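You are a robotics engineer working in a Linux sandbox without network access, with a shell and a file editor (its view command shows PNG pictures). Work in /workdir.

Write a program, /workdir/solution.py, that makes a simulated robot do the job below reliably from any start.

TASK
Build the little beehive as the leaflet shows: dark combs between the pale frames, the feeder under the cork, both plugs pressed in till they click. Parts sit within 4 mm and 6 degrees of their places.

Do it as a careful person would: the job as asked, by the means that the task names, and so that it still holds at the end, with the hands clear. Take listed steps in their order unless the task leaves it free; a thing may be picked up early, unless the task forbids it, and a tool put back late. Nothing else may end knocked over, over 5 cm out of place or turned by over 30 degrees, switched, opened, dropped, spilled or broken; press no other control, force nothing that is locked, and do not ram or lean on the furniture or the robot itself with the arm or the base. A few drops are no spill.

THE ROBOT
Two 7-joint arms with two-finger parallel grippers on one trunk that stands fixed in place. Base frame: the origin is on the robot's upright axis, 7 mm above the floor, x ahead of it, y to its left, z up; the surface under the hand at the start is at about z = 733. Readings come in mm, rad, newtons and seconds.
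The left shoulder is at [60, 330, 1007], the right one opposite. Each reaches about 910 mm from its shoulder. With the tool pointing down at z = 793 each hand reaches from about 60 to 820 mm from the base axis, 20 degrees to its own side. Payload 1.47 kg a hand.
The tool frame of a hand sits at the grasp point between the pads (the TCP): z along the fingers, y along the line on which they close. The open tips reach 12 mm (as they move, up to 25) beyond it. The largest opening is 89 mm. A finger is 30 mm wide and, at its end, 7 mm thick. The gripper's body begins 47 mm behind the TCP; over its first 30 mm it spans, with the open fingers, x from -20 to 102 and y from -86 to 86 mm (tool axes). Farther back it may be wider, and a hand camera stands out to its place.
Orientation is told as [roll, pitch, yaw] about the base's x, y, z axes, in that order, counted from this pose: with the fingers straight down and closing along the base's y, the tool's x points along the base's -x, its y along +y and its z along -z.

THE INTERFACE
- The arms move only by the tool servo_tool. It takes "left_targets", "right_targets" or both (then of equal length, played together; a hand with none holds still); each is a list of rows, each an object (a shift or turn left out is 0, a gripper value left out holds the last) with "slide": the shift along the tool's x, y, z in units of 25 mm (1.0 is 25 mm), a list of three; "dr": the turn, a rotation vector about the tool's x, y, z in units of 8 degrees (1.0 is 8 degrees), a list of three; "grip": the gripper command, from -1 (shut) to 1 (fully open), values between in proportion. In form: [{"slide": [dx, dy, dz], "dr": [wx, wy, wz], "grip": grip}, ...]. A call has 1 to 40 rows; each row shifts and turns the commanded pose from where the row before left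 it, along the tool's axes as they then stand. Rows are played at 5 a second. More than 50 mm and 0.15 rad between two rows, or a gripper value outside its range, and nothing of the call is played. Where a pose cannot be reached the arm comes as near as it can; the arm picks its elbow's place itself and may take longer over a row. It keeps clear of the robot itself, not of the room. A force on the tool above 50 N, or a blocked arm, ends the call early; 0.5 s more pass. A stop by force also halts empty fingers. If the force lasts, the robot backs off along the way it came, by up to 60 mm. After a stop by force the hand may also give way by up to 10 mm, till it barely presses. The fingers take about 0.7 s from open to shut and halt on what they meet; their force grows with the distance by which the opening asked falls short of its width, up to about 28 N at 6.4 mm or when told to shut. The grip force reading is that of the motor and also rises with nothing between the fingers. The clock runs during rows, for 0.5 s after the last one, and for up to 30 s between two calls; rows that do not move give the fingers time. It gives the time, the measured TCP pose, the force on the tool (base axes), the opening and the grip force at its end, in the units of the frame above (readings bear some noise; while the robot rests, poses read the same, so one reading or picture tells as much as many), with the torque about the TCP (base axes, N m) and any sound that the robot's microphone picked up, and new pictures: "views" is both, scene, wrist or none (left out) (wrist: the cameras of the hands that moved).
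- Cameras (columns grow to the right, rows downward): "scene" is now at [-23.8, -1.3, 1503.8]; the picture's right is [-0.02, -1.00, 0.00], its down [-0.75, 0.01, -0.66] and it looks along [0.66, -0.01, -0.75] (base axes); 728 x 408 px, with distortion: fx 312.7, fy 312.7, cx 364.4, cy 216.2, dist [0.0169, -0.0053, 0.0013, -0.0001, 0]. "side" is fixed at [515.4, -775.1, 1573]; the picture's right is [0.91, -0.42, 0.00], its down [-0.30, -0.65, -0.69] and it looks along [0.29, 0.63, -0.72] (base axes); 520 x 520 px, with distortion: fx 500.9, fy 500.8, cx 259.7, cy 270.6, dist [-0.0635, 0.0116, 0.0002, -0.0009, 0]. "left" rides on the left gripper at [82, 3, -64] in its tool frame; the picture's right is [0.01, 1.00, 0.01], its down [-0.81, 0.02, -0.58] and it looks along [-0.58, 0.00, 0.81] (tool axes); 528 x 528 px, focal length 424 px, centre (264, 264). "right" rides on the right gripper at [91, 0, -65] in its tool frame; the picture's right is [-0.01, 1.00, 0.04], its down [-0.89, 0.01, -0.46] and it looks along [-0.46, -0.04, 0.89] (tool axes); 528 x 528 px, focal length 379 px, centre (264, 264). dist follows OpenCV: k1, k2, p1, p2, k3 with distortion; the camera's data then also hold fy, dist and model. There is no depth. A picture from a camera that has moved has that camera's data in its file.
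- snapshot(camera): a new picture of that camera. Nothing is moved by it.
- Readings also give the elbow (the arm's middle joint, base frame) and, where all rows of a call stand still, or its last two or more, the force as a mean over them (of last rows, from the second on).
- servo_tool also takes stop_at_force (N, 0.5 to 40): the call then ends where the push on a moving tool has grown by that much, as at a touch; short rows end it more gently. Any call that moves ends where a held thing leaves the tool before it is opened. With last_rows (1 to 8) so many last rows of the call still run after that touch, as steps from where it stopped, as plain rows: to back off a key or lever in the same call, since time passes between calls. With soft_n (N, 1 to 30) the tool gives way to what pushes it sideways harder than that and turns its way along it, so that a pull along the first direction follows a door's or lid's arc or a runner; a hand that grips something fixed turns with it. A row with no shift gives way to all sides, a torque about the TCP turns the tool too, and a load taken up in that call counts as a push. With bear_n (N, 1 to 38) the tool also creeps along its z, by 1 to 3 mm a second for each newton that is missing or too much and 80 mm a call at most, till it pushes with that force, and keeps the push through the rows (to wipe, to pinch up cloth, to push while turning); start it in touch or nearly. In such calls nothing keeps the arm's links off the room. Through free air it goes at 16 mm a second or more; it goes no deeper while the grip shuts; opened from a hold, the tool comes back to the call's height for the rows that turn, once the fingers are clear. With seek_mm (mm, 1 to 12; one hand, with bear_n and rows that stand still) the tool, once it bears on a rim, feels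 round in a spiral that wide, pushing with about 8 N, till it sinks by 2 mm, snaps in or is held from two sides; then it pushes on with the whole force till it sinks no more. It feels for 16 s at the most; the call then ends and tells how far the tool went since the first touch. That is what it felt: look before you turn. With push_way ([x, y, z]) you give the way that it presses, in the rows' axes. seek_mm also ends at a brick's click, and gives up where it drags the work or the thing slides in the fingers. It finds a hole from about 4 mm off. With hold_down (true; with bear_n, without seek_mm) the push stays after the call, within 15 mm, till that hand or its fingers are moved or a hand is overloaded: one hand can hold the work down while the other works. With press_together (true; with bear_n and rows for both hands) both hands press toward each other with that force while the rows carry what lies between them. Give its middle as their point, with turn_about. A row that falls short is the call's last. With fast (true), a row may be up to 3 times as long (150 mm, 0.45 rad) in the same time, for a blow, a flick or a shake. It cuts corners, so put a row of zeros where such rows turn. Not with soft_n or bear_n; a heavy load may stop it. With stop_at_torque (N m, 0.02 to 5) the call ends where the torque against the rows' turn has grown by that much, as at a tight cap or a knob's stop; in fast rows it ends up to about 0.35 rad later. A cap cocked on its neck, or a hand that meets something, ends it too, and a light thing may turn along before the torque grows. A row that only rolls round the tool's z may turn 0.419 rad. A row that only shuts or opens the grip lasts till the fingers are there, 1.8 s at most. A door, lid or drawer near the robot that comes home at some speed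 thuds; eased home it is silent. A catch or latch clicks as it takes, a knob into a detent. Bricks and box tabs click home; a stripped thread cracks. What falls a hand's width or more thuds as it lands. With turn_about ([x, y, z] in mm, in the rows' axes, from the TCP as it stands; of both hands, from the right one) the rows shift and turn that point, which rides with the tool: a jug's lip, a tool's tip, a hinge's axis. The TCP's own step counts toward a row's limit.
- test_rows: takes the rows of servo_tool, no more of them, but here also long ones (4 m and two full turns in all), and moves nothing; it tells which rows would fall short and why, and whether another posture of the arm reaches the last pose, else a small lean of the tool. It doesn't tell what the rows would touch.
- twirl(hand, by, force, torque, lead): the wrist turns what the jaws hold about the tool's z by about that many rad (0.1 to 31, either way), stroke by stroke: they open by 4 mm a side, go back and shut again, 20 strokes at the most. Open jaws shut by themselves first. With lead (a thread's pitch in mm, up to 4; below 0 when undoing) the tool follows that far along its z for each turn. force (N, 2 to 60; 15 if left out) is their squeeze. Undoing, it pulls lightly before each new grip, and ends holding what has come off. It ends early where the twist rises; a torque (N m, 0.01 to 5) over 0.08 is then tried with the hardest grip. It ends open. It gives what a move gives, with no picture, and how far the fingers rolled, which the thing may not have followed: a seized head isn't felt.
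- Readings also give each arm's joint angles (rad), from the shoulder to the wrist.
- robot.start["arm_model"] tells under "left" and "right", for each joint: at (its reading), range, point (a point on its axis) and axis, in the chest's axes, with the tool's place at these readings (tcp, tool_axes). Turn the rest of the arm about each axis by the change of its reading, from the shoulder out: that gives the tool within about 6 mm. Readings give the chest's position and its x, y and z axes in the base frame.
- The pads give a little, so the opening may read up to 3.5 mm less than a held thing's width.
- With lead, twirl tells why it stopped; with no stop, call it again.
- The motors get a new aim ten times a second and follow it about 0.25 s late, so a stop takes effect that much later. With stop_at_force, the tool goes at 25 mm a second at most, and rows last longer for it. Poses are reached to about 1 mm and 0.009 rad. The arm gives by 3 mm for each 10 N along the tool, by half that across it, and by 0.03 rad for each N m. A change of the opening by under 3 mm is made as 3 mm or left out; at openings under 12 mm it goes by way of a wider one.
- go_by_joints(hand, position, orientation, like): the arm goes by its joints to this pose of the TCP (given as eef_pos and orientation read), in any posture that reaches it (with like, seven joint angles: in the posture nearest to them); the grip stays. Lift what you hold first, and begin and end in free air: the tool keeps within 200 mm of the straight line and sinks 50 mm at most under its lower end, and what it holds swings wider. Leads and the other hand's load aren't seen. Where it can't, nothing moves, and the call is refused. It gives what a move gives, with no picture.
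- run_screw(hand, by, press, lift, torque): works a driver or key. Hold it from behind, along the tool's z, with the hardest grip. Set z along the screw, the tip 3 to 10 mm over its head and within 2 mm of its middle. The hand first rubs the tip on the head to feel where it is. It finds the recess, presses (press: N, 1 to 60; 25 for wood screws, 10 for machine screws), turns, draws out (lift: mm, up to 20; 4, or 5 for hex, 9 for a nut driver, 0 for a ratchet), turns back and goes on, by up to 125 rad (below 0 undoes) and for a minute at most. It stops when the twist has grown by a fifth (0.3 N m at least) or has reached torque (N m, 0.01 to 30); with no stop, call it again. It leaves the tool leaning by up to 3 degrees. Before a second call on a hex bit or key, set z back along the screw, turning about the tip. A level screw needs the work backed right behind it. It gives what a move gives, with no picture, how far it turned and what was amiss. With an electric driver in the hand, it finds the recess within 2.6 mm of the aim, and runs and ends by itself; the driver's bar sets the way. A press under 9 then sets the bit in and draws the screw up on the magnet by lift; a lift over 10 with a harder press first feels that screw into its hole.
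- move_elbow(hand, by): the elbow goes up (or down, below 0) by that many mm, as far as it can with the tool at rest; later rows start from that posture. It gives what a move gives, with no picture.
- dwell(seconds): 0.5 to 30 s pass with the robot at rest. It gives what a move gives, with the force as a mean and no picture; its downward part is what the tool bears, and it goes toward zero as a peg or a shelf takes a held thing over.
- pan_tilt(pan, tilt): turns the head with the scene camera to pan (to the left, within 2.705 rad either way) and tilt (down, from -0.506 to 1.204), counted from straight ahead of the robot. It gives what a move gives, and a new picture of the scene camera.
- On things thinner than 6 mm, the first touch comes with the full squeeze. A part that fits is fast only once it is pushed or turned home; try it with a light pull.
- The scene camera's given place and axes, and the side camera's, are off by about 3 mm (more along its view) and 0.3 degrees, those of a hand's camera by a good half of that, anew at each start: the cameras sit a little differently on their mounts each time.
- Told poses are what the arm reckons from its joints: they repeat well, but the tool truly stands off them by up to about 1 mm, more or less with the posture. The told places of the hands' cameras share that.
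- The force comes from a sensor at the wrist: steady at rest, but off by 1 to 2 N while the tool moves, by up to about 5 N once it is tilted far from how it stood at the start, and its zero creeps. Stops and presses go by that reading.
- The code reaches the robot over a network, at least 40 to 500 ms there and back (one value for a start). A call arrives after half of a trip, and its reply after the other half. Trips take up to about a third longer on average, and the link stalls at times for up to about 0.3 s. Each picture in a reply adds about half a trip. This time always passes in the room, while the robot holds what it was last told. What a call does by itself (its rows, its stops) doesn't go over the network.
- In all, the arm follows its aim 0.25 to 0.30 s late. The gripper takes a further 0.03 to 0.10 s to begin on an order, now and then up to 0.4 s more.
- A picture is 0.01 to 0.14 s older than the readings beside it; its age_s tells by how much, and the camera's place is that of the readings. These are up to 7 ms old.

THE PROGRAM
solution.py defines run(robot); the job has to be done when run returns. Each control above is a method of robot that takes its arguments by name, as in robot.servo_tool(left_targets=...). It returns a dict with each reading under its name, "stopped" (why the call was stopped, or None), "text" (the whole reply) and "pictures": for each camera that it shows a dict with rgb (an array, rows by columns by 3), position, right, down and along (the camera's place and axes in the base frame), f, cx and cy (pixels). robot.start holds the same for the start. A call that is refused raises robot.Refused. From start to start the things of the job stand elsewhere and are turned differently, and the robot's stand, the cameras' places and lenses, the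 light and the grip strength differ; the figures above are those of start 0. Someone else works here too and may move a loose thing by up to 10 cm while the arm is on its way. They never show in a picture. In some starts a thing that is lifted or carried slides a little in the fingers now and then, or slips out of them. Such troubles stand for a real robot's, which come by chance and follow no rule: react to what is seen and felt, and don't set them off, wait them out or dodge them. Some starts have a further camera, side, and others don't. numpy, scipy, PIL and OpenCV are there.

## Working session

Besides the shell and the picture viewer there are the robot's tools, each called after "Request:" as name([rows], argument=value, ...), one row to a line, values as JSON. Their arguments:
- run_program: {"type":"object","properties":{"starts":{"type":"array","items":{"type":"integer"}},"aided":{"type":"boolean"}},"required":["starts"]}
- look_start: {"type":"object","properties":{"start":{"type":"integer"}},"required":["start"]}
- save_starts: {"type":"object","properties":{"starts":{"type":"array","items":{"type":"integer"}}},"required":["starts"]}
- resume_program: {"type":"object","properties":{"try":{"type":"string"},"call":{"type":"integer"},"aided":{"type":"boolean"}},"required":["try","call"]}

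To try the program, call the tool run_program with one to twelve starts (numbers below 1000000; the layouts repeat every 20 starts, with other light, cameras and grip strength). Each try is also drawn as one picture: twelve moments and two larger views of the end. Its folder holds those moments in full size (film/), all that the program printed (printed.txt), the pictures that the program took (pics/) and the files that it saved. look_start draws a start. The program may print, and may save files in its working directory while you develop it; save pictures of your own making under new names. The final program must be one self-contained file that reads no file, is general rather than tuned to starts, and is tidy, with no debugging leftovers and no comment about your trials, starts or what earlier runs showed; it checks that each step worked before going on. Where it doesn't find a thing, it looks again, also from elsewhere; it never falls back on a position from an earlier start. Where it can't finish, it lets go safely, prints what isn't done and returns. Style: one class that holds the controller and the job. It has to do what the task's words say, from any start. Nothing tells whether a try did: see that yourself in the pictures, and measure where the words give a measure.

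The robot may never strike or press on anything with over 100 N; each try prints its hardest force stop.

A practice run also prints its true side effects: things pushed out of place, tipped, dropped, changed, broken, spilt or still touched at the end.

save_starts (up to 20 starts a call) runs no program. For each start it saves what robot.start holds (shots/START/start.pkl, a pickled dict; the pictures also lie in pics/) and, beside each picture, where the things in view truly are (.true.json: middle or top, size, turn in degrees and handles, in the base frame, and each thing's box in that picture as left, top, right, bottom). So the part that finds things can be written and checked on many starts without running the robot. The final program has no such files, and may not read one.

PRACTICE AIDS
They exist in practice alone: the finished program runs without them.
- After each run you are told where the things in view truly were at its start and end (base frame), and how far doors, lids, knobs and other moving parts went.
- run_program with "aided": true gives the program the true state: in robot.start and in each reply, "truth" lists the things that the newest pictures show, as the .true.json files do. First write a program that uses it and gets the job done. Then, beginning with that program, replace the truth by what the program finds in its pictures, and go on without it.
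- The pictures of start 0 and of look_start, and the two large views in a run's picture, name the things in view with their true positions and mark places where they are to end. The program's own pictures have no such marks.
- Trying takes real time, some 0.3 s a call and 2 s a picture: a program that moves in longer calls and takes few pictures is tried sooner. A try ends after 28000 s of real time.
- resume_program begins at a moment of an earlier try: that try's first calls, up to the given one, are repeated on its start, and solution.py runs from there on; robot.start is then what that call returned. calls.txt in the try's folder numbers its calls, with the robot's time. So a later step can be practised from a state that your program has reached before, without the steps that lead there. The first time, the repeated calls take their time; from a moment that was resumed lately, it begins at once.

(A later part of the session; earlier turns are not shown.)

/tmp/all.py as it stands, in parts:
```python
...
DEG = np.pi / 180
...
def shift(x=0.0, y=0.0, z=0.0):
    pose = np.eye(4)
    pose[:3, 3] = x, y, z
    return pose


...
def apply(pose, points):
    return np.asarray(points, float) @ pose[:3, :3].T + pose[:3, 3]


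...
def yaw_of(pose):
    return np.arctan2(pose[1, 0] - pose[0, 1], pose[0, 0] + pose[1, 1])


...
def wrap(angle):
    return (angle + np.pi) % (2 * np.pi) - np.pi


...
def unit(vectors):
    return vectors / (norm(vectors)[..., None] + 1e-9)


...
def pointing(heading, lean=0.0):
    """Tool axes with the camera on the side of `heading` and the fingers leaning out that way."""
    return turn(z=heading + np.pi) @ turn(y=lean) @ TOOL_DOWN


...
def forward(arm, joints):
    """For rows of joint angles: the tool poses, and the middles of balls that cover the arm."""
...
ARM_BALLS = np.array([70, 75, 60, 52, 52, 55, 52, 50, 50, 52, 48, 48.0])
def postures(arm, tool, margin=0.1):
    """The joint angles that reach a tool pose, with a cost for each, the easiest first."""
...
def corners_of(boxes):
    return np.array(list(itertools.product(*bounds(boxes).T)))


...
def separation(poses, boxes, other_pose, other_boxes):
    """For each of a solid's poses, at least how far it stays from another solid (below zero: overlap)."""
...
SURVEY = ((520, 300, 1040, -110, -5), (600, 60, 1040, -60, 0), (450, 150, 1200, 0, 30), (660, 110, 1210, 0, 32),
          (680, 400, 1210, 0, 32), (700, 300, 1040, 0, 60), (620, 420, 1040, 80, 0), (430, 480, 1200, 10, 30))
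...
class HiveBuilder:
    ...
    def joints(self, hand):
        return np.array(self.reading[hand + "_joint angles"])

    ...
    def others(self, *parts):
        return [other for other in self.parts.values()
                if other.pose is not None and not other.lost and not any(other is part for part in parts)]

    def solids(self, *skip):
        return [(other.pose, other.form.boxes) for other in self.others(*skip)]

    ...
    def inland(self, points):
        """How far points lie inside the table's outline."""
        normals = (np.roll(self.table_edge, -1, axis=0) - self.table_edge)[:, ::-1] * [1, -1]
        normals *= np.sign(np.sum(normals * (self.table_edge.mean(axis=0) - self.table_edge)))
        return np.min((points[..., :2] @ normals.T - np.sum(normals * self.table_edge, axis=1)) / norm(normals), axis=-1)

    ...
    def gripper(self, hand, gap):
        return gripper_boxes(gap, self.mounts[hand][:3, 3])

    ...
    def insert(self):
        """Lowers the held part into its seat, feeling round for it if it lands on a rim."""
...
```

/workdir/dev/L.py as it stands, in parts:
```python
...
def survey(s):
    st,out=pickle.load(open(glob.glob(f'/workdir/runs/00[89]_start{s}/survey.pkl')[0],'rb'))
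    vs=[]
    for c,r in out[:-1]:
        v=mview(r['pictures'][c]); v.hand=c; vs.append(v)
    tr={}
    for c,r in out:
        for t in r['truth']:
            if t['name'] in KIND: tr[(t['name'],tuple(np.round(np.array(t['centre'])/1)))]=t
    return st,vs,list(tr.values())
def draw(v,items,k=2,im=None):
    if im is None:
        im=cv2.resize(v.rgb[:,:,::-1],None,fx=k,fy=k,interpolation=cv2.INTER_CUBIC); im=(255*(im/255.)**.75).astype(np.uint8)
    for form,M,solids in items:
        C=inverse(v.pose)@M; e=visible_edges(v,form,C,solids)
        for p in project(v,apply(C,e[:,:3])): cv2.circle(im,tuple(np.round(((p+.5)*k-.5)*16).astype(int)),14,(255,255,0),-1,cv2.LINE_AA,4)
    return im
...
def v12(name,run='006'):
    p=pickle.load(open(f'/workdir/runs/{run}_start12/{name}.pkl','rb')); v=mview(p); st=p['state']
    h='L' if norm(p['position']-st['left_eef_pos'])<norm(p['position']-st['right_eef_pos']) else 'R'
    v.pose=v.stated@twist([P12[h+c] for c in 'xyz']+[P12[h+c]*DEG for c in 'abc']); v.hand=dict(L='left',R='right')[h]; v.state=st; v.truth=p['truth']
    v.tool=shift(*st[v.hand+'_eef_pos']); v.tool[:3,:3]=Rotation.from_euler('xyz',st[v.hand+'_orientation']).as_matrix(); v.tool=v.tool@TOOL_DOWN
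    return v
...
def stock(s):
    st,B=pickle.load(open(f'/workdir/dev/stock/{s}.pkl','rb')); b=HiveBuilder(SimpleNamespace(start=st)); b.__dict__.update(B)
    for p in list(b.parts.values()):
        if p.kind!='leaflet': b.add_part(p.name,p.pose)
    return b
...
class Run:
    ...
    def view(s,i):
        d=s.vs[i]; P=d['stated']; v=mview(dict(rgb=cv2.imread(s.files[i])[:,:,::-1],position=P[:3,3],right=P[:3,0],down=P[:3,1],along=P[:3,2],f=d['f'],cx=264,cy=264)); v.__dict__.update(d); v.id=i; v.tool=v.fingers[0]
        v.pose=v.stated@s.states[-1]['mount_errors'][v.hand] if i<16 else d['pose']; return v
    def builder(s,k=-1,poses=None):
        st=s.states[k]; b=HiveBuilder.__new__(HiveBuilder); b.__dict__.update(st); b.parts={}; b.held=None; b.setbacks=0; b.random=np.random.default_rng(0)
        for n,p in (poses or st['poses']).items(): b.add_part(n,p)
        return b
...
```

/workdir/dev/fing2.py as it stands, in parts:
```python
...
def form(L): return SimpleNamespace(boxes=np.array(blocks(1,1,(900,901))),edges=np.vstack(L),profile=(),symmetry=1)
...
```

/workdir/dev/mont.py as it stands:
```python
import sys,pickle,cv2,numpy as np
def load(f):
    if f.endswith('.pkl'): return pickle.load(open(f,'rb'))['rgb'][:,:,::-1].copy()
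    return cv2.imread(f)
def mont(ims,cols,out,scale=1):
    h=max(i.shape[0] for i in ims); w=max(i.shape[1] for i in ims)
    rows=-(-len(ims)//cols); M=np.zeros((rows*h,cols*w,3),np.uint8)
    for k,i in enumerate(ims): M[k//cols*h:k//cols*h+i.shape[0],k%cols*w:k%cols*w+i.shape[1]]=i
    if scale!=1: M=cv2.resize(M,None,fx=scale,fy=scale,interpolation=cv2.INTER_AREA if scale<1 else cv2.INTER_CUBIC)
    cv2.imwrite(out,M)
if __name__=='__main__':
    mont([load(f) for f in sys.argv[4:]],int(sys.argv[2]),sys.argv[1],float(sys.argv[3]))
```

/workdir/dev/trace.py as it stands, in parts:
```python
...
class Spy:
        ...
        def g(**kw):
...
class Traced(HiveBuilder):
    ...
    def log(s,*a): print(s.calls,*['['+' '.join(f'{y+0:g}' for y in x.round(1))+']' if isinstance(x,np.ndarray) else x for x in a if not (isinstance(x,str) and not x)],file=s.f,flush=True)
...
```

```bash
cd /workdir/dev && cat > w1.py <<'E'
from L import *
ims=[]
for s in range(40,60):
    st=pickle.load(open(f'../shots/{s-20}/start.pkl','rb')) if os.path.exists(f'../shots/{s-20}/start.pkl') else None
    st0,out=pickle.load(open(glob.glob(f'/workdir/runs/00[89]_start{s}/survey.pkl')[0],'rb'))
    p=out[-1][1]['pictures']['scene']; B=stock(s%20)
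    im=np.ascontiguousarray((255*(p['rgb'][:,:,::-1]/255.)**.7).astype(np.uint8))
    R=np.array([p['right'],p['down'],p['along']]); e=B.table_edge; e=np.vstack([np.linspace(a,b,10) for a,b in zip(e,np.roll(e,-1,0))])
    P=(np.insert(e,2,B.table,axis=1)-p['position'])@R.T; px=P[:,:2]/P[:,2:]*p['f']+[p['cx'],p['cy']]
    cv2.polylines(im,[np.int32(px)],True,(0,255,0)); cv2.putText(im,str(s%20),(5,30),0,1,(0,255,255),2); ims.append(im)
mont(ims,4,'v/a.png',.55)
E
python3 w1.py
```

```text
(no output)
```

View /workdir/dev/v/a.png

```text
The path /workdir/dev/v/a.png does not exist. Please provide a valid path.
```

```bash
cd /workdir/dev && sed -i "s#'v/a.png'#'../v/a.png'#" w1.py && python3 w1.py
```

```text
(no output)
```

View /workdir/v/a.png

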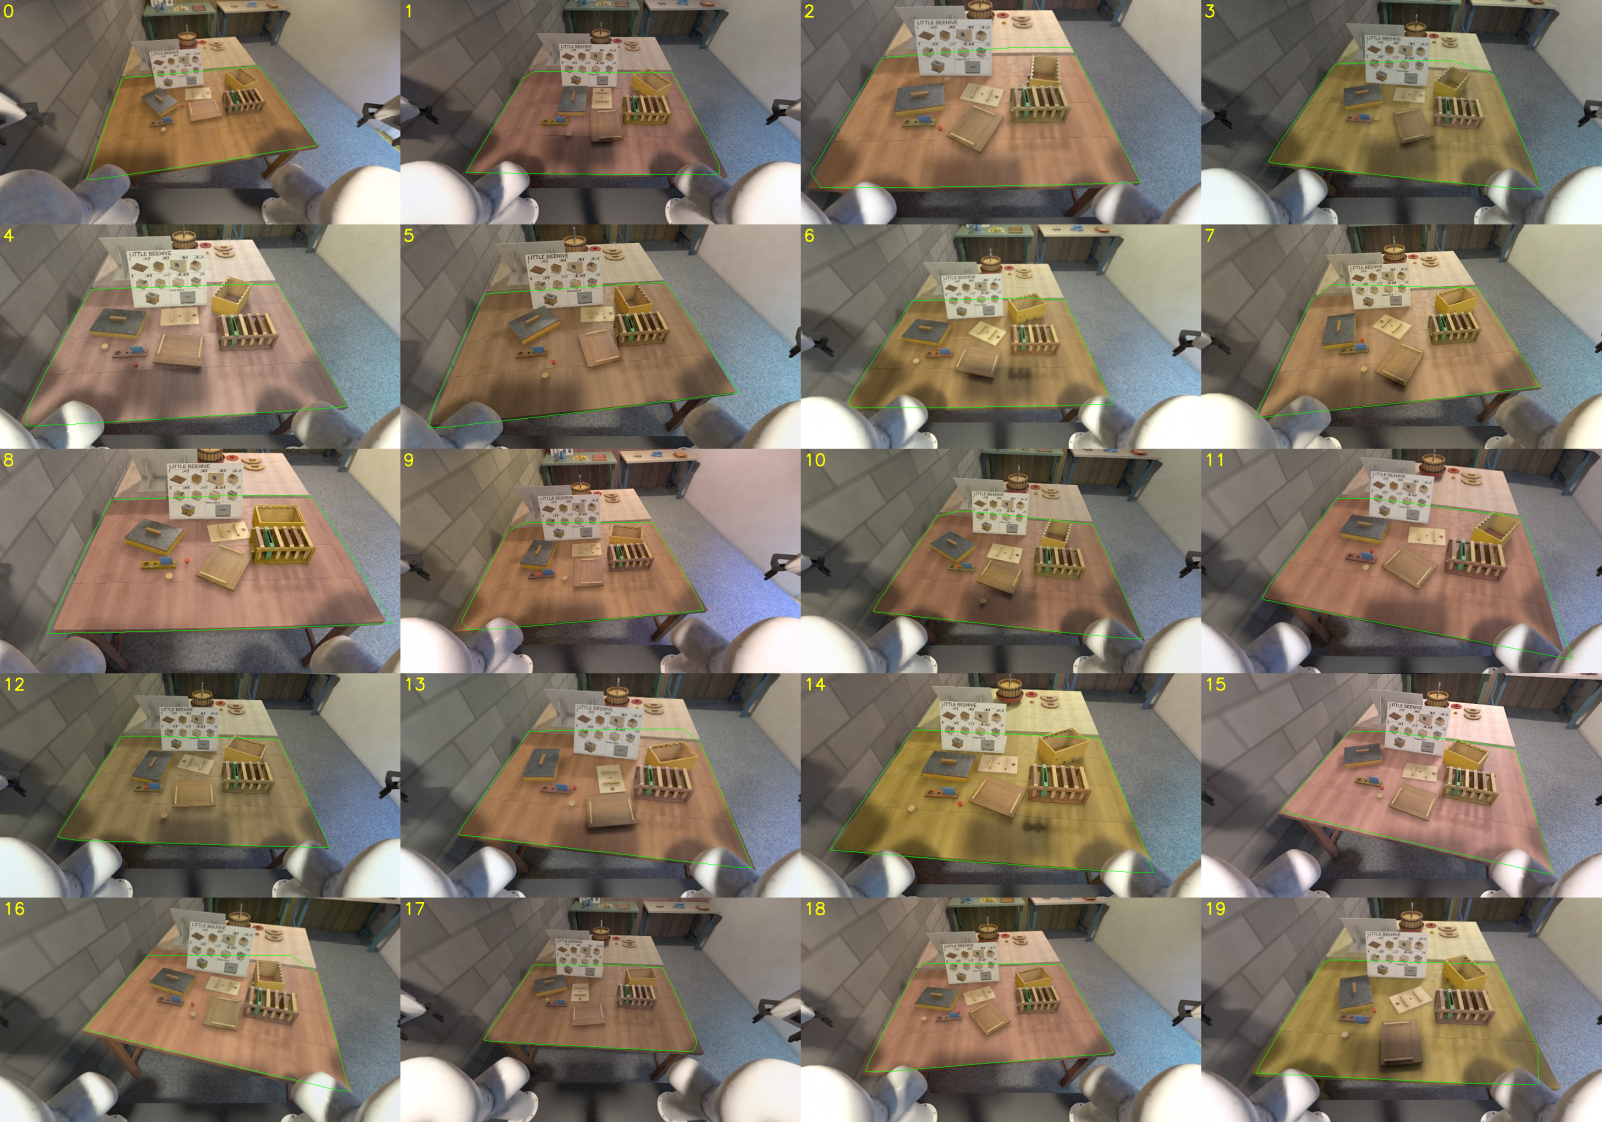

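```bash
cd /workdir/dev && cat > w2.py <<'E'
from L import *
def wall(B):
    e=B.table_edge; d=np.roll(e,-1,0)-e
    ys=np.arange(0,900,2.); xs=np.array([450,600,750,900.])
    P=np.stack(np.meshgrid(xs,ys,indexing='ij'),-1); y=[(ys[r>0]).max() for r in B.inland(P)]
    return np.polyfit(xs,y,1)
for s in range(20):
    B=stock(s); a,b=wall(B); n=unit(np.array([-a,1])); out=[]
    tools=[shift(x,y,z)@pointing(h*DEG,l*DEG) for x,y,z,h,l in SURVEY]+[shift(250,600,1100)@pointing(50*DEG)]
    for T in tools:
        q=postures(B.arms['left'],T)[0][0]; t,balls=forward(B.arms['left'],q); c=apply(t[0],np.vstack([corners_of(x[None]) for x in B.gripper('left',89)]))
        out.append(round(-max(((balls[0,:,:2]-[0,b])@n+ARM_BALLS).max(),((c[:,:2]-[0,b])@n).max())))
    R=B.parts['rack'].pose
    print(s,f'yaw {np.arctan(a)/DEG:.1f} rack {wrap(2*(yaw_of(R)+np.pi/2))/2/DEG:.1f} y250 {250*a+b:.0f} y700 {700*a+b:.0f} rackdist {-(R[:2,3]-[0,b])@n:.0f}',out)
for tag in ('026_start71',):
    r=Run(tag)
    for k in range(len(r.states)):
        B=r.builder(k); a,b=wall(B); n=unit(np.array([-a,1])); t,balls=forward(B.arms['left'],B.joints('left')); d=((balls[0,:,:2]-[0,b])@n+ARM_BALLS)
        if d.max()>-60: print(k,r.states[k]['call'],d.max().round(),d.argmax())
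for tag in ('026_start70','026_start66','026_start64'):
    r=Run(tag)
    for k in range(len(r.states)):
        B=r.builder(k); a,b=wall(B); n=unit(np.array([-a,1])); t,balls=forward(B.arms['left'],B.joints('left')); d=((balls[0,:,:2]-[0,b])@n+ARM_BALLS)
        if B.reading['stopped']: print(tag,k,r.states[k]['call'],d.max().round(),d.argmax())
E
python3 w2.py
```

```text
0 yaw 9.1 rack 8.8 y250 590 y700 662 rackdist 951 [162, 208, 100, 191, 152, 174, 106, 49, -105]
1 yaw -1.3 rack -0.7 y250 681 y700 671 rackdist 948 [287, 323, 242, 310, 184, 283, 132, 112, -27]
2 yaw 0.2 rack 1.0 y250 724 y700 726 rackdist 946 [325, 362, 277, 349, 237, 334, 189, 159, 19]
3 yaw -6.1 rack -6.2 y250 689 y700 641 rackdist 950 [298, 338, 271, 328, 155, 254, 115, 106, -20]
4 yaw 3.1 rack 3.1 y250 690 y700 714 rackdist 949 [283, 323, 230, 308, 222, 292, 176, 133, -7]
5 yaw 6.8 rack 6.7 y250 652 y700 706 rackdist 949 [232, 275, 173, 259, 208, 243, 154, 105, -49]
6 yaw 0.8 rack 0.5 y250 757 y700 763 rackdist 949 [357, 395, 308, 382, 274, 366, 222, 194, 53]
7 yaw 5.6 rack 5.8 y250 674 y700 718 rackdist 950 [258, 300, 201, 285, 222, 269, 167, 124, -29]
8 yaw 1.5 rack 1.6 y250 590 y700 602 rackdist 948 [187, 226, 137, 212, 112, 196, 63, 28, -112]
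9 yaw 4.9 rack 4.9 y250 698 y700 736 rackdist 949 [284, 326, 228, 311, 241, 295, 186, 145, -5]
10 yaw -5.8 rack -6.0 y250 678 y700 632 rackdist 948 [288, 326, 258, 316, 146, 246, 101, 96, -35]
11 yaw -10.4 rack -11.3 y250 669 y700 586 rackdist 950 [260, 322, 267, 314, 102, 199, 62, 73, -42]
12 yaw -1.8 rack -1.9 y250 709 y700 694 rackdist 950 [315, 351, 272, 339, 207, 307, 153, 138, -1]
13 yaw -6.3 rack -6.8 y250 681 y700 631 rackdist 950 [289, 329, 263, 320, 145, 244, 102, 97, -30]
14 yaw -4.3 rack -4.3 y250 730 y700 696 rackdist 950 [343, 376, 304, 365, 209, 309, 160, 151, 20]
15 yaw -2.7 rack -13.9 y250 604 y700 583 rackdist 939 [213, 248, 171, 237, 97, 196, 46, 31, -107]
16 yaw 15.7 rack -14.5 y250 419 y700 546 rackdist 865 [-29, 24, -101, 3, -31, -13, -26, -103, -256]
17 yaw -3.1 rack -3.4 y250 705 y700 681 rackdist 949 [315, 349, 273, 338, 194, 294, 150, 130, 3]
18 yaw 4.8 rack 4.5 y250 690 y700 728 rackdist 951 [277, 318, 221, 303, 233, 287, 176, 137, -11]
19 yaw -2.5 rack -2.9 y250 663 y700 643 rackdist 948 [272, 307, 229, 295, 156, 256, 108, 90, -41]
0 56 -15.0 9
1 92 -16.0 9
3 176 -15.0 9
4 205 -15.0 9
5 234 -15.0 9
6 264 -15.0 9
7 295 -15.0 9
8 325 -15.0 9
9 355 -15.0 9
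10 384 -15.0 9
11 424 -16.0 9
12 465 -16.0 9
18 599 92.0 9
22 700 -17.0 9
026_start70 11 408 -285.0 8
026_start70 12 416 87.0 9
026_start70 13 417 77.0 9
026_start70 16 521 85.0 9
026_start66 12 451 93.0 9
026_start64 1 72 -40.0 9
026_start64 5 218 -40.0 9
026_start64 18 580 77.0 9
026_start64 23 700 89.0 9
```

```bash
cd /workdir; awk '$1>=465 && $1<=572' runs/026_start71/log.txt | grep -vE "UNSURE" | sed -E "s/\{'stops so far.*\}//" | cut -c1-150 | head -75
```

```text
465   m314 crown v148+1 q 0.72 w 0.65 n 279 d [1.3 -1.2 0.8 -0.1 -0.1 -0.1] err 1.3 -0.3 0.7 tilt 0.1/0
465   m315 crown v148+1 q 0.52 w 0.48 n 281 d [1.1 -1.5 0 0 0 0] err 1.1 -0.6 -0.1 tilt 0.0/0
465   m316 crown v148+1 q 0.52 w 0.48 n 281 d [-0.2 -0.3 0 0 0 0] err 1.1 -0.6 -0.1 tilt 0.0/0
465   m317 cork v148+1 q 0.61 w 0.58 n 180 d [0 0.2 2.8 1 -0.8 0] err 0.9 -0.6 0.3 tilt 1.3/1
465   m318 cork v148+1 q 0.48 w 0.47 n 179 d [0.1 -1.2 0 0 0 0] err 1.0 -2.0 -2.5 tilt 0.0/1
465   m319 cork v148+1 q 0.48 w 0.46 n 180 d [-1.1 0.6 0 0 0 0] err -0.2 -0.2 -2.5 tilt 0.0/1
465 SEAT cork True [-0.2 1.3 0 0 0 0]
466    . sl [0 0 0] at [249.8 600.1 1100.1] F [-0.1 0.6 -0.7] g 88.7 off [-0.2 0.1 0.1 0.2]
467    . gr at [249.8 -600.1 1100.4] F [-0.2 0.3 -0.4] g 88.7 off [-0.2 -0.1 0.4 0.1]
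468    . gl at [760.6 201.5 993.3] F [0 1 -0.4] g 88.7 off [0.6 0.1 -0.5 0.2]
470    . gl at [704.6 201 952.5] F [0.2 1 -0.4] g 88.7 off [-0.4 -0.4 -0.3 0.1]
471   m320 roof v150+1 q 0.68 w 0.51 n 398 d [-0.5 0.5 0.4 -0.4 -0.2 -0.1] err 0.2 0.2 0.0 tilt 0.4/0
471   m321 roof v150+1 q 0.65 w 0.59 n 398 d [-0.4 0.3 0 0 0 -0.1] err 0.2 0.0 -0.4 tilt 0.0/0
471   m322 roof v150+1 q 0.64 w 0.59 n 398 d [0.1 -0.4 0 0 0 0] err 0.2 0.0 -0.4 tilt 0.0/0
472    . sl [0 0 0] at [705 201.2 952.8] F [0.5 1.2 -0.6] g 0.0 off [0 -0.2 0 0]
473    . gl at [862.7 217.8 882.3] F [0.2 0.8 -0.8] g 0.0 off [-0.1 -0.2 -0.4 0.1]
474    . sl [-24.1 0 34.4] at [862.7 217.9 840.3] F [-0.1 0.4 -0.6] g 0.0 off [-0.1 -0.1 -0.4 0.2]
475    . sl [-11.5 0 16.4] stop5 at [862.8 217.8 835.6] F [0.4 0.9 -0.1] g 0.0 TOUCH off [0 -0.2 14.9 0.2]
476    . sl [-49 0 -34.6] bear10 at [808 217 835.6] F [1.8 0.5 9.6] g 0.0 off [5.2 -0.8 0 0.9]
477    . sl [26.5 0.1 -36.4] at [804.1 218 869.4] F [0.4 1.3 -0.2] g 0.0 off [-3.9 1 -11.2 1]
478    . sl [0 0 0] at [804.2 218 868.4] F [0.6 1.2 -0.1] g 88.7 off [-3.8 1 -12.2 1]
479    . gl at [699.1 201.2 994.5] F [0.3 1 -0.5] g 88.7 off [-0.3 0.5 0.6 0.2]
481    . gl at [796.1 200.8 1021.9] F [0 0.5 -0.5] g 88.7 off [0 0.1 0.8 0.4]
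482   m323 roof v152+1 q 0.72 w 0.63 n 357 d [7.1 0.1 0.5 -0.2 -0.5 9.5] err 0.3 0.1 0.2 tilt 0.6/0
482   m324 roof v152+1 q 0.66 w 0.64 n 357 d [7.1 0 0 0 0 9.5] err 0.4 0.0 -0.4 tilt 0.0/0
482   m325 roof v152+1 q 0.66 w 0.64 n 357 d [0.3 -0.2 0 0 0 0] err 0.4 0.0 -0.4 tilt 0.0/0
483    . sl [0 0 0] at [795.9 200.5 1021] F [0 0.5 -0.5] g 0.0 off [-0.2 -0.2 -0.1 0.2]
484    . gl at [812.4 218 883.1] F [0.8 0.9 -0.7] g 0.0 off [-0.2 0 0.6 0.1]
485    . sl [-14.4 0 39.5] at [812.4 218 839.7] F [-0.2 0.8 -0.7] g 0.0 off [-0.2 0 -0.8 0.1]
486    . sl [-6.8 0 18.8] stop5 at [812.3 217.9 834.9] F [0 0.9 -0.2] g 0.0 TOUCH off [-0.3 -0.1 14.4 0.1]
487    . sl [-9.8 -38.6 -3.5] bear10 at [805.3 256.4 832.2] F [0.5 1 8.4] g 0.0 off [3.4 -0.1 -2.7 0.9]
488    . sl [16 0.2 -42.1] at [802.3 256.3 867] F [0 1.1 -0.3] g 0.0 off [-3 -0.1 -10.2 0.7]
489    . sl [0 0 0] at [802.3 256.3 867.1] F [-0.2 0.8 -0.4] g 88.7 off [-3 -0.1 -10.1 0.7]
490    . gl at [790.6 241 1002.8] F [0.2 1.8 -0.4] g 88.7 off [-0.2 0.1 0.3 0.2]
492    . gl at [651.9 240.9 937.9] F [0.5 1.1 -0.5] g 88.7 off [-0.2 0 0.4 0.2]
494    . gl at [615.3 236.7 983.5] F [0.2 0.8 -0.4] g 88.7 off [-0.6 -0.4 -0.2 0.2]
496    . gl at [790.6 243.3 1058.7] F [0.1 0.8 -0.5] g 88.7 off [-0.3 0.6 -0.3 0.2]
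498    . gl at [693.8 411.8 984.4] F [0.1 0.8 -0.5] g 88.7 off [-0.2 0.3 0.7 0.2]
500    . gl at [662.5 455.1 1061.7] F [0.3 1.1 -0.4] g 88.7 off [0.1 0.4 -0.8 0.1]
502    . gl at [728.1 81.9 984.2] F [-0.4 0.9 -0.4] g 88.7 off [0.2 -0.3 0.5 0.2]
504    . gl at [800.1 237.2 1058.6] F [0.5 0.8 -0.4] g 88.7 off [0.2 0.1 -0.4 0.3]
505   m329 roof v156+5 q 0.65 w 0.59 n 1268 d [0.6 -1.5 0.5 -0.2 -0.4 1.6] err 0.6 -0.5 0.1 tilt 0.5/0
505   m330 roof v156+5 q 0.62 w 0.56 n 1268 d [0.6 -1.6 0 0 0 1.6] err 0.6 -0.6 -0.4 tilt 0.0/0
505   m331 roof v156+5 q 0.62 w 0.56 n 1268 d [0.3 -0.2 0 0 0 0] err 0.6 -0.6 -0.4 tilt 0.0/0
505   m332 roof v156+5 q 0.65 w 0.58 n 1269 d [-3.4 -1.5 0.5 -0.2 -0.4 -10.4] err 0.6 -0.5 0.1 tilt 0.5/0
505   m333 roof v156+5 q 0.62 w 0.56 n 1268 d [-3.4 -1.6 0 0 0 -10.4] err 0.6 -0.6 -0.4 tilt 0.0/0
505   m334 roof v156+5 q 0.62 w 0.56 n 1268 d [0.3 -0.2 0 0 0 0] err 0.6 -0.6 -0.4 tilt 0.0/0
505   m337 roof v156+5 q 0.65 w 0.59 n 1268 d [-0.2 0 0.3 -0.2 -0.4 0.1] err 0.6 -0.5 0.1 tilt 0.5/0
505   m338 roof v156+5 q 0.62 w 0.56 n 1268 d [-0.1 -0.1 0 0 0 0.1] err 0.6 -0.6 -0.4 tilt 0.0/0
505   m339 roof v156+5 q 0.62 w 0.56 n 1268 d [0.3 -0.2 0 0 0 0] err 0.6 -0.6 -0.4 tilt 0.0/0
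505   m341 roof v156+5 q 0.53 w 0.39 n 1102 d [-0.6 0.3 2.6 -0.3 0.4 0.1] err 0.4 -0.6 -18.4 tilt 179.5/0
506    . gl at [799.7 231.2 1000.4] F [-0.4 1.2 -0.3] g 88.7 off [-0.1 0.1 -0.3 0.2]
508    . gl at [662.6 230.8 935.5] F [0.1 0.6 -0.8] g 88.7 off [-0.1 -0.3 0.3 0.4]
510    . gl at [726.6 372.4 935.4] F [0 1.2 -0.5] g 88.7 off [0.2 0.4 0.2 0.1]
512    . gl at [794.5 242 1000.8] F [0 1 -0.5] g 88.7 off [0.1 0.5 0.1 0.2]
513   m350 roof v162+3 q 0.70 w 0.63 n 732 d [-0.1 0.3 0.5 -0.2 -0.2 0.1] err 0.5 -0.3 0.2 tilt 0.3/0
513   m351 roof v162+3 q 0.66 w 0.60 n 733 d [-0.1 0.3 0 0 0 0.1] err 0.5 -0.3 -0.4 tilt 0.0/0
513   m352 roof v162+3 q 0.66 w 0.60 n 733 d [0.2 -0.2 0 0 0 0] err 0.5 -0.3 -0.4 tilt 0.0/0
514    . sl [0 0 0] at [794.5 241.6 1000.6] F [0.1 1.4 -0.6] g 0.0 off [0.1 0.1 -0.1 0.2]
515    . gl at [812.8 246.4 882.4] F [0.4 0.6 -0.4] g 0.0 off [0.1 -0.3 -0.1 0.2]
516    . sl [-14.4 0 39.5] at [812.4 246.9 840.5] F [0.3 1.2 -0.4] g 0.0 off [-0.3 0.2 0 0.1]
517    . sl [-6.8 0 18.8] stop5 at [812.4 246.9 835] F [0.2 1.4 -0.1] g 0.0 TOUCH off [-0.3 0.2 14.5 0.1]
518    . sl [-26.6 -28.3 -9.7] bear10 at [784.7 275.3 818.7] F [-0.3 1.3 -0.3] g 0.0 off [0.6 0.1 -16.3 0.1]
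519    . sl [15.5 0.1 -42.3] at [784.8 275.2 864.2] F [0.2 1.4 -0.2] g 0.0 off [0.1 -0.1 0.5 0.1]
520    . sl [0 0 0] at [784.8 275.2 864.2] F [0.3 1.6 -0.3] g 88.7 off [0.1 -0.1 0.5 0.1]
521    . gl at [772.8 259 1000.7] F [0.1 1 -0.6] g 88.7 off [0.2 -0.4 0.5 0.3]
523    . gl at [635.1 259.3 935.3] F [0.9 0.9 -0.6] g 88.7 off [-0.4 -0.1 -0.2 0.1]
525    . gl at [597.9 254.9 984.3] F [0.1 1 -0.1] g 88.7 off [-0.3 -0.4 0 0.2]
527    . gl at [782.5 255.5 1059.7] F [0 0.5 -0.4] g 88.7 off [-0.1 0.2 0.3 0.1]
529    . gl at [676 430.1 984.4] F [0.1 0.6 -0.2] g 88.7 off [-0.2 0.4 0.1 0.2]
531    . gl at [710.7 101 984.1] F [0.6 1.4 -0.3] g 88.7 off [0.4 0.5 -0.2 0.3]
533    . gl at [773.6 260.6 1059.6] F [0.2 0.8 -0.4] g 88.7 off [0.1 -0.1 0.2 0.2]
535    . gl at [644.9 467.9 1065.2] F [0 0.3 -0.4] g 88.7 {'the left wrist leant on something, up to 12 N': ''} off [0.3 -4.8 2 0.5]
536   m355 roof v168+5 q 0.66 w 0.58 n 1284 d [1.4 2.3 0.7 -0.2 -0.4 1.5] err 0.4 -0.7 0.4 tilt 0.5/0
536   m356 roof v168+5 q 0.61 w 0.56 n 1284 d [1.5 2.2 0 0 0 1.6] err 0.5 -0.8 -0.4 tilt 0.0/0
```

```bash
cd /workdir && cat > dev/lg.sh <<'E'
#!/bin/sh
# lg.sh run from to : compact log
awk -v a=$2 -v b=$3 '$1>=a && $1<=b' /workdir/runs/$1/log.txt | sed -E "s/\{'stops so far.*\}//; s/ +/ /g" | grep -vE "\. g[lr] .*g 88\.[0-9] off" | grep -vE "${4:-XXXX}" | cut -c1-150
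E
sh dev/lg.sh 026_start64 326 343; sh dev/lg.sh 026_start64 391 408; echo; sh dev/lg.sh 026_start73 460 470
```

```text
326 . sr [0 0 0] at [438 59.5 878.4] F [-0.3 -2.1 0.2] g 28.8 off [0 -0.5 -0.4 0.4]
327 . sr [-0.2 -0.1 -21] at [437.5 60.3 900.4] F [-0.4 0.6 0.1] g 29.2 off [-0.5 0.3 0.6 0.3]
328 . sr [-0.1 0 -40] at [438.2 59.8 940.1] F [-0.3 0.7 -0.3] g 29.2 off [-0.2 -0.1 0.3 0.4]
329 . sr [0 0 0] at [438.5 59.8 939.9] F [-0.3 0.7 -0.1] g 88.8 off [0.1 -0.1 0.1 0.4]
333 m241 body v119+1 q 0.74 w 0.63 n 899 d [0 0.1 0.6 -0.1 0 0] err -0.2 -1.2 0.3 tilt 0.1/0
333 m242 body v119+1 q 0.69 w 0.61 n 900 d [0 -0.3 0 0 0 0] err -0.3 -1.5 -0.3 tilt 0.0/0
333 m243 body v119+1 q 0.69 w 0.61 n 900 d [-0.1 -0.5 0 0 0 0] err -0.3 -1.5 -0.3 tilt 0.0/0
333 m244 dark 2 v119+1 q 0.70 w 0.44 n 403 d [1.4 0.1 -1.7 -0.1 -1 0.2] err 2.1 -1.4 -2.6 tilt 1.0/0
333 m245 dark 2 v119+1 q 0.69 w 0.62 n 414 d [0 0.4 0 0 0 0.1] err 0.7 -1.1 -0.9 tilt 0.0/0
333 m246 dark 2 v119+1 q 0.69 w 0.63 n 414 d [-0.3 0.2 0 0 0 -0.1] err 0.9 -1.1 -0.9 tilt 0.0/0
333 SEAT dark 2 True [-0.4 0.2 0 0 0 0.1]
337 m247 dark 3 v121+1 q 0.72 w 0.59 n 365 d [0 -0.2 -0.4 0 0.1 0.1] err -0.6 -0.5 -0.9 tilt 0.1/0
337 m248 dark 3 v121+1 q 0.65 w 0.65 n 367 d [0 -0.3 0 0 0 0.2] err -0.6 -0.5 -0.5 tilt 0.0/0
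337 m249 dark 3 v121+1 q 0.65 w 0.65 n 367 d [-0.1 0 0 0 0 0] err -0.6 -0.5 -0.5 tilt 0.0/0
337 TAKE dark 3 right cost 0.4 lean 0 width 18.6 t 705.0
338 . sr [0 0 0] at [608.9 -247.9 903.8] F [-0.9 0.9 0] g 29.7 off [0.4 0.4 0.1 0.2]
339 . gr at [624.1 -129.4 981.9] F [-0.4 0.7 0] g 29.7 off [0.7 0.1 0.2 0.3]
340 . sr [0 0 85] at [623.9 -129.3 896.2] F [-0.6 0.9 0] g 29.7 off [0.5 0.2 -0.5 0.4]
341 m250 dark 3 v123+0 q 0.69 w 0.64 n 86 d [0.4 0.1 0 0 0 -0.1] err -0.3 -0.4 -0.5 tilt 0.0/0
342 . sr [0 0 40] stop6 at [623.9 -129.1 862] F [-0.2 0.7 1.2] g 29.7 TOUCH off [0.5 0.4 5.3 0.3]
342 SETBACK the hand met something on its way
343 . sr [0 0 0] at [623.8 -129.2 861.9] F [-0.4 0.6 0] g 33.6 off [-0.1 -0.1 -0.1 0]
391 . sr [0 0 0] at [622.9 -129 862] F [-0.2 0.9 -0.3] g 34.0 off [-1.3 0.1 0 0.1]
392 . sr [-0.1 0.1 -45] at [623.3 -129.9 906.9] F [-0.4 0.7 -0.1] g 34.0 off [-0.9 -0.8 -0.1 0.1]
393 . sr [0 0 0] at [623.3 -129.8 906.7] F [-0.4 0.9 -0.5] g 88.3 off [-0.9 -0.7 -0.3 0.4]
397 m272 dark 3 v139+1 q 0.73 w 0.64 n 342 d [-0.2 0.1 -0.4 0 -0.1 -0.5] err -0.8 -0.5 -0.9 tilt 0.1/0
397 m273 dark 3 v139+1 q 0.69 w 0.66 n 342 d [-0.3 0 0 0 0 -0.4] err -0.9 -0.6 -0.5 tilt 0.0/0
397 m274 dark 3 v139+1 q 0.69 w 0.66 n 342 d [0 -0.1 0 0 0 0] err -0.9 -0.6 -0.5 tilt 0.0/0
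401 m275 body v141+1 q 0.81 w 0.77 n 889 d [0.1 -0.3 0.6 -0.1 0 0] err -0.4 -1.3 0.3 tilt 0.1/0
401 m276 body v141+1 q 0.76 w 0.71 n 884 d [0 -0.2 0 0 0 0] err -0.4 -1.1 -0.3 tilt 0.0/0
401 m277 body v141+1 q 0.76 w 0.71 n 884 d [-0.1 0.1 0 0 0 0] err -0.4 -1.1 -0.3 tilt 0.0/0
401 TAKE dark 3 right cost 1.2 lean 0 width 18.6 t 829.1
402 . sr [0 0 0] at [521.8 -158.6 1049.3] F [-0.8 1.1 -0.4] g 29.7 off [-0.1 -0.3 -0.1 0.3]
403 . gr at [623.4 -129.7 981.2] F [-0.5 0.9 -0.7] g 29.2 off [0.3 -0.1 -0.5 0.3]
404 . sr [0 0 85] at [623.3 -129.6 896.4] F [-0.4 0.9 -0.3] g 29.2 off [0.2 0 -0.3 0.1]
405 m278 dark 3 v143+0 q 0.71 w 0.62 n 86 d [0.2 0.1 0 0 0 0.1] err -0.7 -0.5 -0.5 tilt 0.0/0
406 . sr [0 0 40] stop6 at [623.6 -129.2 856.8] F [-0.3 0.7 -0.6] g 29.7 off [0.5 0.4 0.1 0.1]
407 m279 dark 3 v144+0 q 0.71 w 0.62 n 68 d [0.3 0.3 0 0 0 0.1] err -0.6 -0.3 -0.5 tilt 0.0/0
408 . sr [0 0 0] at [623.4 -129.3 856.6] F [-0.5 0.6 -0.6] g 18.4 off [0.3 0.3 -0.1 0.1]

462 m329 cork v160+1 q 0.63 w 0.58 n 154 d [-0.1 0.3 -0.6 -0.3 0.3 0] err 0.3 -0.4 -0.1 tilt 0.5/0
462 m330 cork v160+1 q 0.46 w 0.38 n 154 d [0.1 1 0 0 0 0] err 0.5 0.3 1.1 tilt 0.0/0
462 m331 cork v160+1 q 0.44 w 0.41 n 154 d [0 0.2 0 0 0 0] err 0.3 -0.1 1.1 tilt 0.0/0
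462 TAKE cork right cost 0.6 lean 0 width 33.9 t 721.8
464 . sr [0 0 0] at [250.2 -599.8 1100.4] F [0.5 -0.5 0.5] g 46.8 off [0.2 0.2 0.4 0.3]
465 . gr at [562.8 209.6 982.9] F [0 -0.7 0.6] g 46.8 off [-0.3 0.3 -0.2 0.4]
466 . gr at [517.2 160.9 817.3] F [-0.5 -0.5 0.3] g 46.8 off [-0.3 0.6 0.2 0.2]
467 . sr [0 0 10] at [517.5 160.4 807] F [0.2 -0.5 0.9] g 46.8 off [0 0.1 -0.1 0.2]
468 m332 cork v162+0 q 0.64 w 0.69 n 86 d [0.4 -1.1 0 0 0 0] err 0.8 -0.8 1.1 tilt 0.0/0
469 . sr [0 0 40] stop6 at [517.7 160.7 793.4] F [0.4 -0.4 0.9] g 46.8 TOUCH off [0.2 0.4 26.3 0.2]
469 SETBACK the hand met something on its way
470 . sr [0 0 0] at [517.6 160.5 793.4] F [0.2 -0.5 0.8] g 50.8 off [-0.1 -0.2 0 0]
```

```bash
cd /workdir && grep -B1 "SETBACK the hand met" runs/026_start64/log.txt runs/026_start73/log.txt -h | grep TOUCH | cut -c1-140; grep "TAKE cork" runs/026_start73/log.txt; cd dev; cat > w3.py <<'E'
from L import *
ims=[]
for tag,calls,name in (('026_start64',(341,357,373,389,405),'dark 3'),('026_start73',(468,487,506,525,543,562),'cork')):
    r=Run(tag)
    for c in calls:
        i=min(range(len(r.vs)),key=lambda i:abs(r.vs[i]['call']-c)); v=r.view(i); k=max(k for k,s in enumerate(r.states) if s['call']<c); B=r.builder(k)
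        dz=-34.7 if name!='cork' else -13.7; T=shift(z=dz)@v.tool; g=B.gripper(v.hand,29.7 if name!='cork' else 46.8)
        d=sorted((separation(T,b[None],o.pose,o.form.boxes)[0],j,o.name) for j,b in enumerate(g) for o in B.others() if o.name!=name)
        print(tag,c,v.hand,'x axis',T[:2,0],[(round(a,1),j,n) for a,j,n in d[:3]])
        if c in (341,405,468,562): ims.append(draw(v,[(o.form,o.pose,B.solids(o)) for o in B.others()],1))
mont(ims,4,'../v/a.png',.8)
E
python3 w3.py
```

```text
342    . sr [0 0 40] stop6 at [623.9 -129.1 862] F [-0.2 0.7 1.2] g 29.7 TOUCH off [0.5 0.4 5.3 0.3]
358    . sr [0 0 40] stop6 at [624 -130.1 861.8] F [-0.5 0.7 0.7] g 29.9 TOUCH off [0.5 -0.3 5.1 0.3]
374    . sr [0 0 40] stop6 at [624.2 -129.6 861.7] F [-0.3 1 0.9] g 29.7 TOUCH off [0.8 -0.1 5 0.3]
390    . sr [0 0 40] stop6 at [624.2 -129.1 862] F [-0.5 0.8 0.3] g 29.9 TOUCH off [0.8 0.5 5.3 0.3]
469    . sr [0 0 40] stop6 at [517.7 160.7 793.4] F [0.4 -0.4 0.9] g 46.8 TOUCH off [0.2 0.4 26.3 0.2]
488    . sr [0 0 40] stop6 at [517.8 160.4 793.3] F [0.2 -0.2 1.6] g 46.8 TOUCH off [0.6 0.3 26.2 0.2]
507    . sr [0 0 40] stop6 at [517.6 160.3 793.2] F [0.4 -0.2 0.8] g 46.8 TOUCH off [0.2 0.4 26.1 0.3]
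526    . sr [0 0 40] stop6 at [518 160.5 793.3] F [0.6 -0.1 1.5] g 46.8 TOUCH off [0.6 0.6 26.2 0.2]
544    . sl [0 0 40] stop6 at [517.7 159.8 791.6] F [-0.4 0.7 0.8] g 47.2 TOUCH off [0.2 0 24.5 0.3]
462 TAKE cork right cost 0.6 lean 0 width 33.9 t 721.8
481 TAKE cork right cost 0.8 lean 0 width 33.9 t 753.0
500 TAKE cork right cost 1.2 lean 0 width 33.9 t 786.5
519 TAKE cork right cost 1.1 lean 0 width 33.9 t 819.0
538 TAKE cork left cost 1.4 lean 0 width 33.9 t 854.5
558 TAKE cork right cost 2.0 lean 0 width 33.9 t 888.1
026_start64 341 right x axis [1.   0.06] [(np.float64(6.0), 4, 'feeder'), (np.float64(10.2), 0, 'feeder'), (np.float64(10.2), 2, 'feeder')]
026_start64 357 right x axis [1.   0.05] [(np.float64(4.8), 4, 'feeder'), (np.float64(8.9), 2, 'feeder'), (np.float64(8.9), 0, 'feeder')]
026_start64 373 right x axis [1.   0.06] [(np.float64(6.0), 4, 'feeder'), (np.float64(10.3), 2, 'feeder'), (np.float64(11.8), 0, 'feeder')]
026_start64 389 right x axis [1.   0.06] [(np.float64(5.9), 4, 'feeder'), (np.float64(10.0), 0, 'feeder'), (np.float64(10.1), 2, 'feeder')]
026_start64 405 right x axis [1.   0.05] [(np.float64(5.7), 4, 'feeder'), (np.float64(9.8), 0, 'feeder'), (np.float64(9.8), 2, 'feeder')]
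026_start73 468 right x axis [-0.  1.] [(np.float64(3.9), 11, 'body'), (np.float64(11.2), 11, 'crown'), (np.float64(17.9), 10, 'body')]
026_start73 487 right x axis [-0.  1.] [(np.float64(3.7), 11, 'body'), (np.float64(11.0), 11, 'crown'), (np.float64(17.7), 10, 'body')]
026_start73 506 right x axis [0. 1.] [(np.float64(2.1), 11, 'body'), (np.float64(9.4), 11, 'crown'), (np.float64(16.1), 10, 'body')]
026_start73 525 right x axis [0. 1.] [(np.float64(3.2), 11, 'body'), (np.float64(10.4), 11, 'crown'), (np.float64(17.2), 10, 'body')]
026_start73 543 left x axis [-0.  1.] [(np.float64(2.9), 11, 'body'), (np.float64(10.2), 11, 'crown'), (np.float64(16.9), 10, 'body')]
026_start73 562 right x axis [0.5  0.87] [(np.float64(1.7), 11, 'body'), (np.float64(8.4), 11, 'crown'), (np.float64(9.8), 10, 'body')]
```

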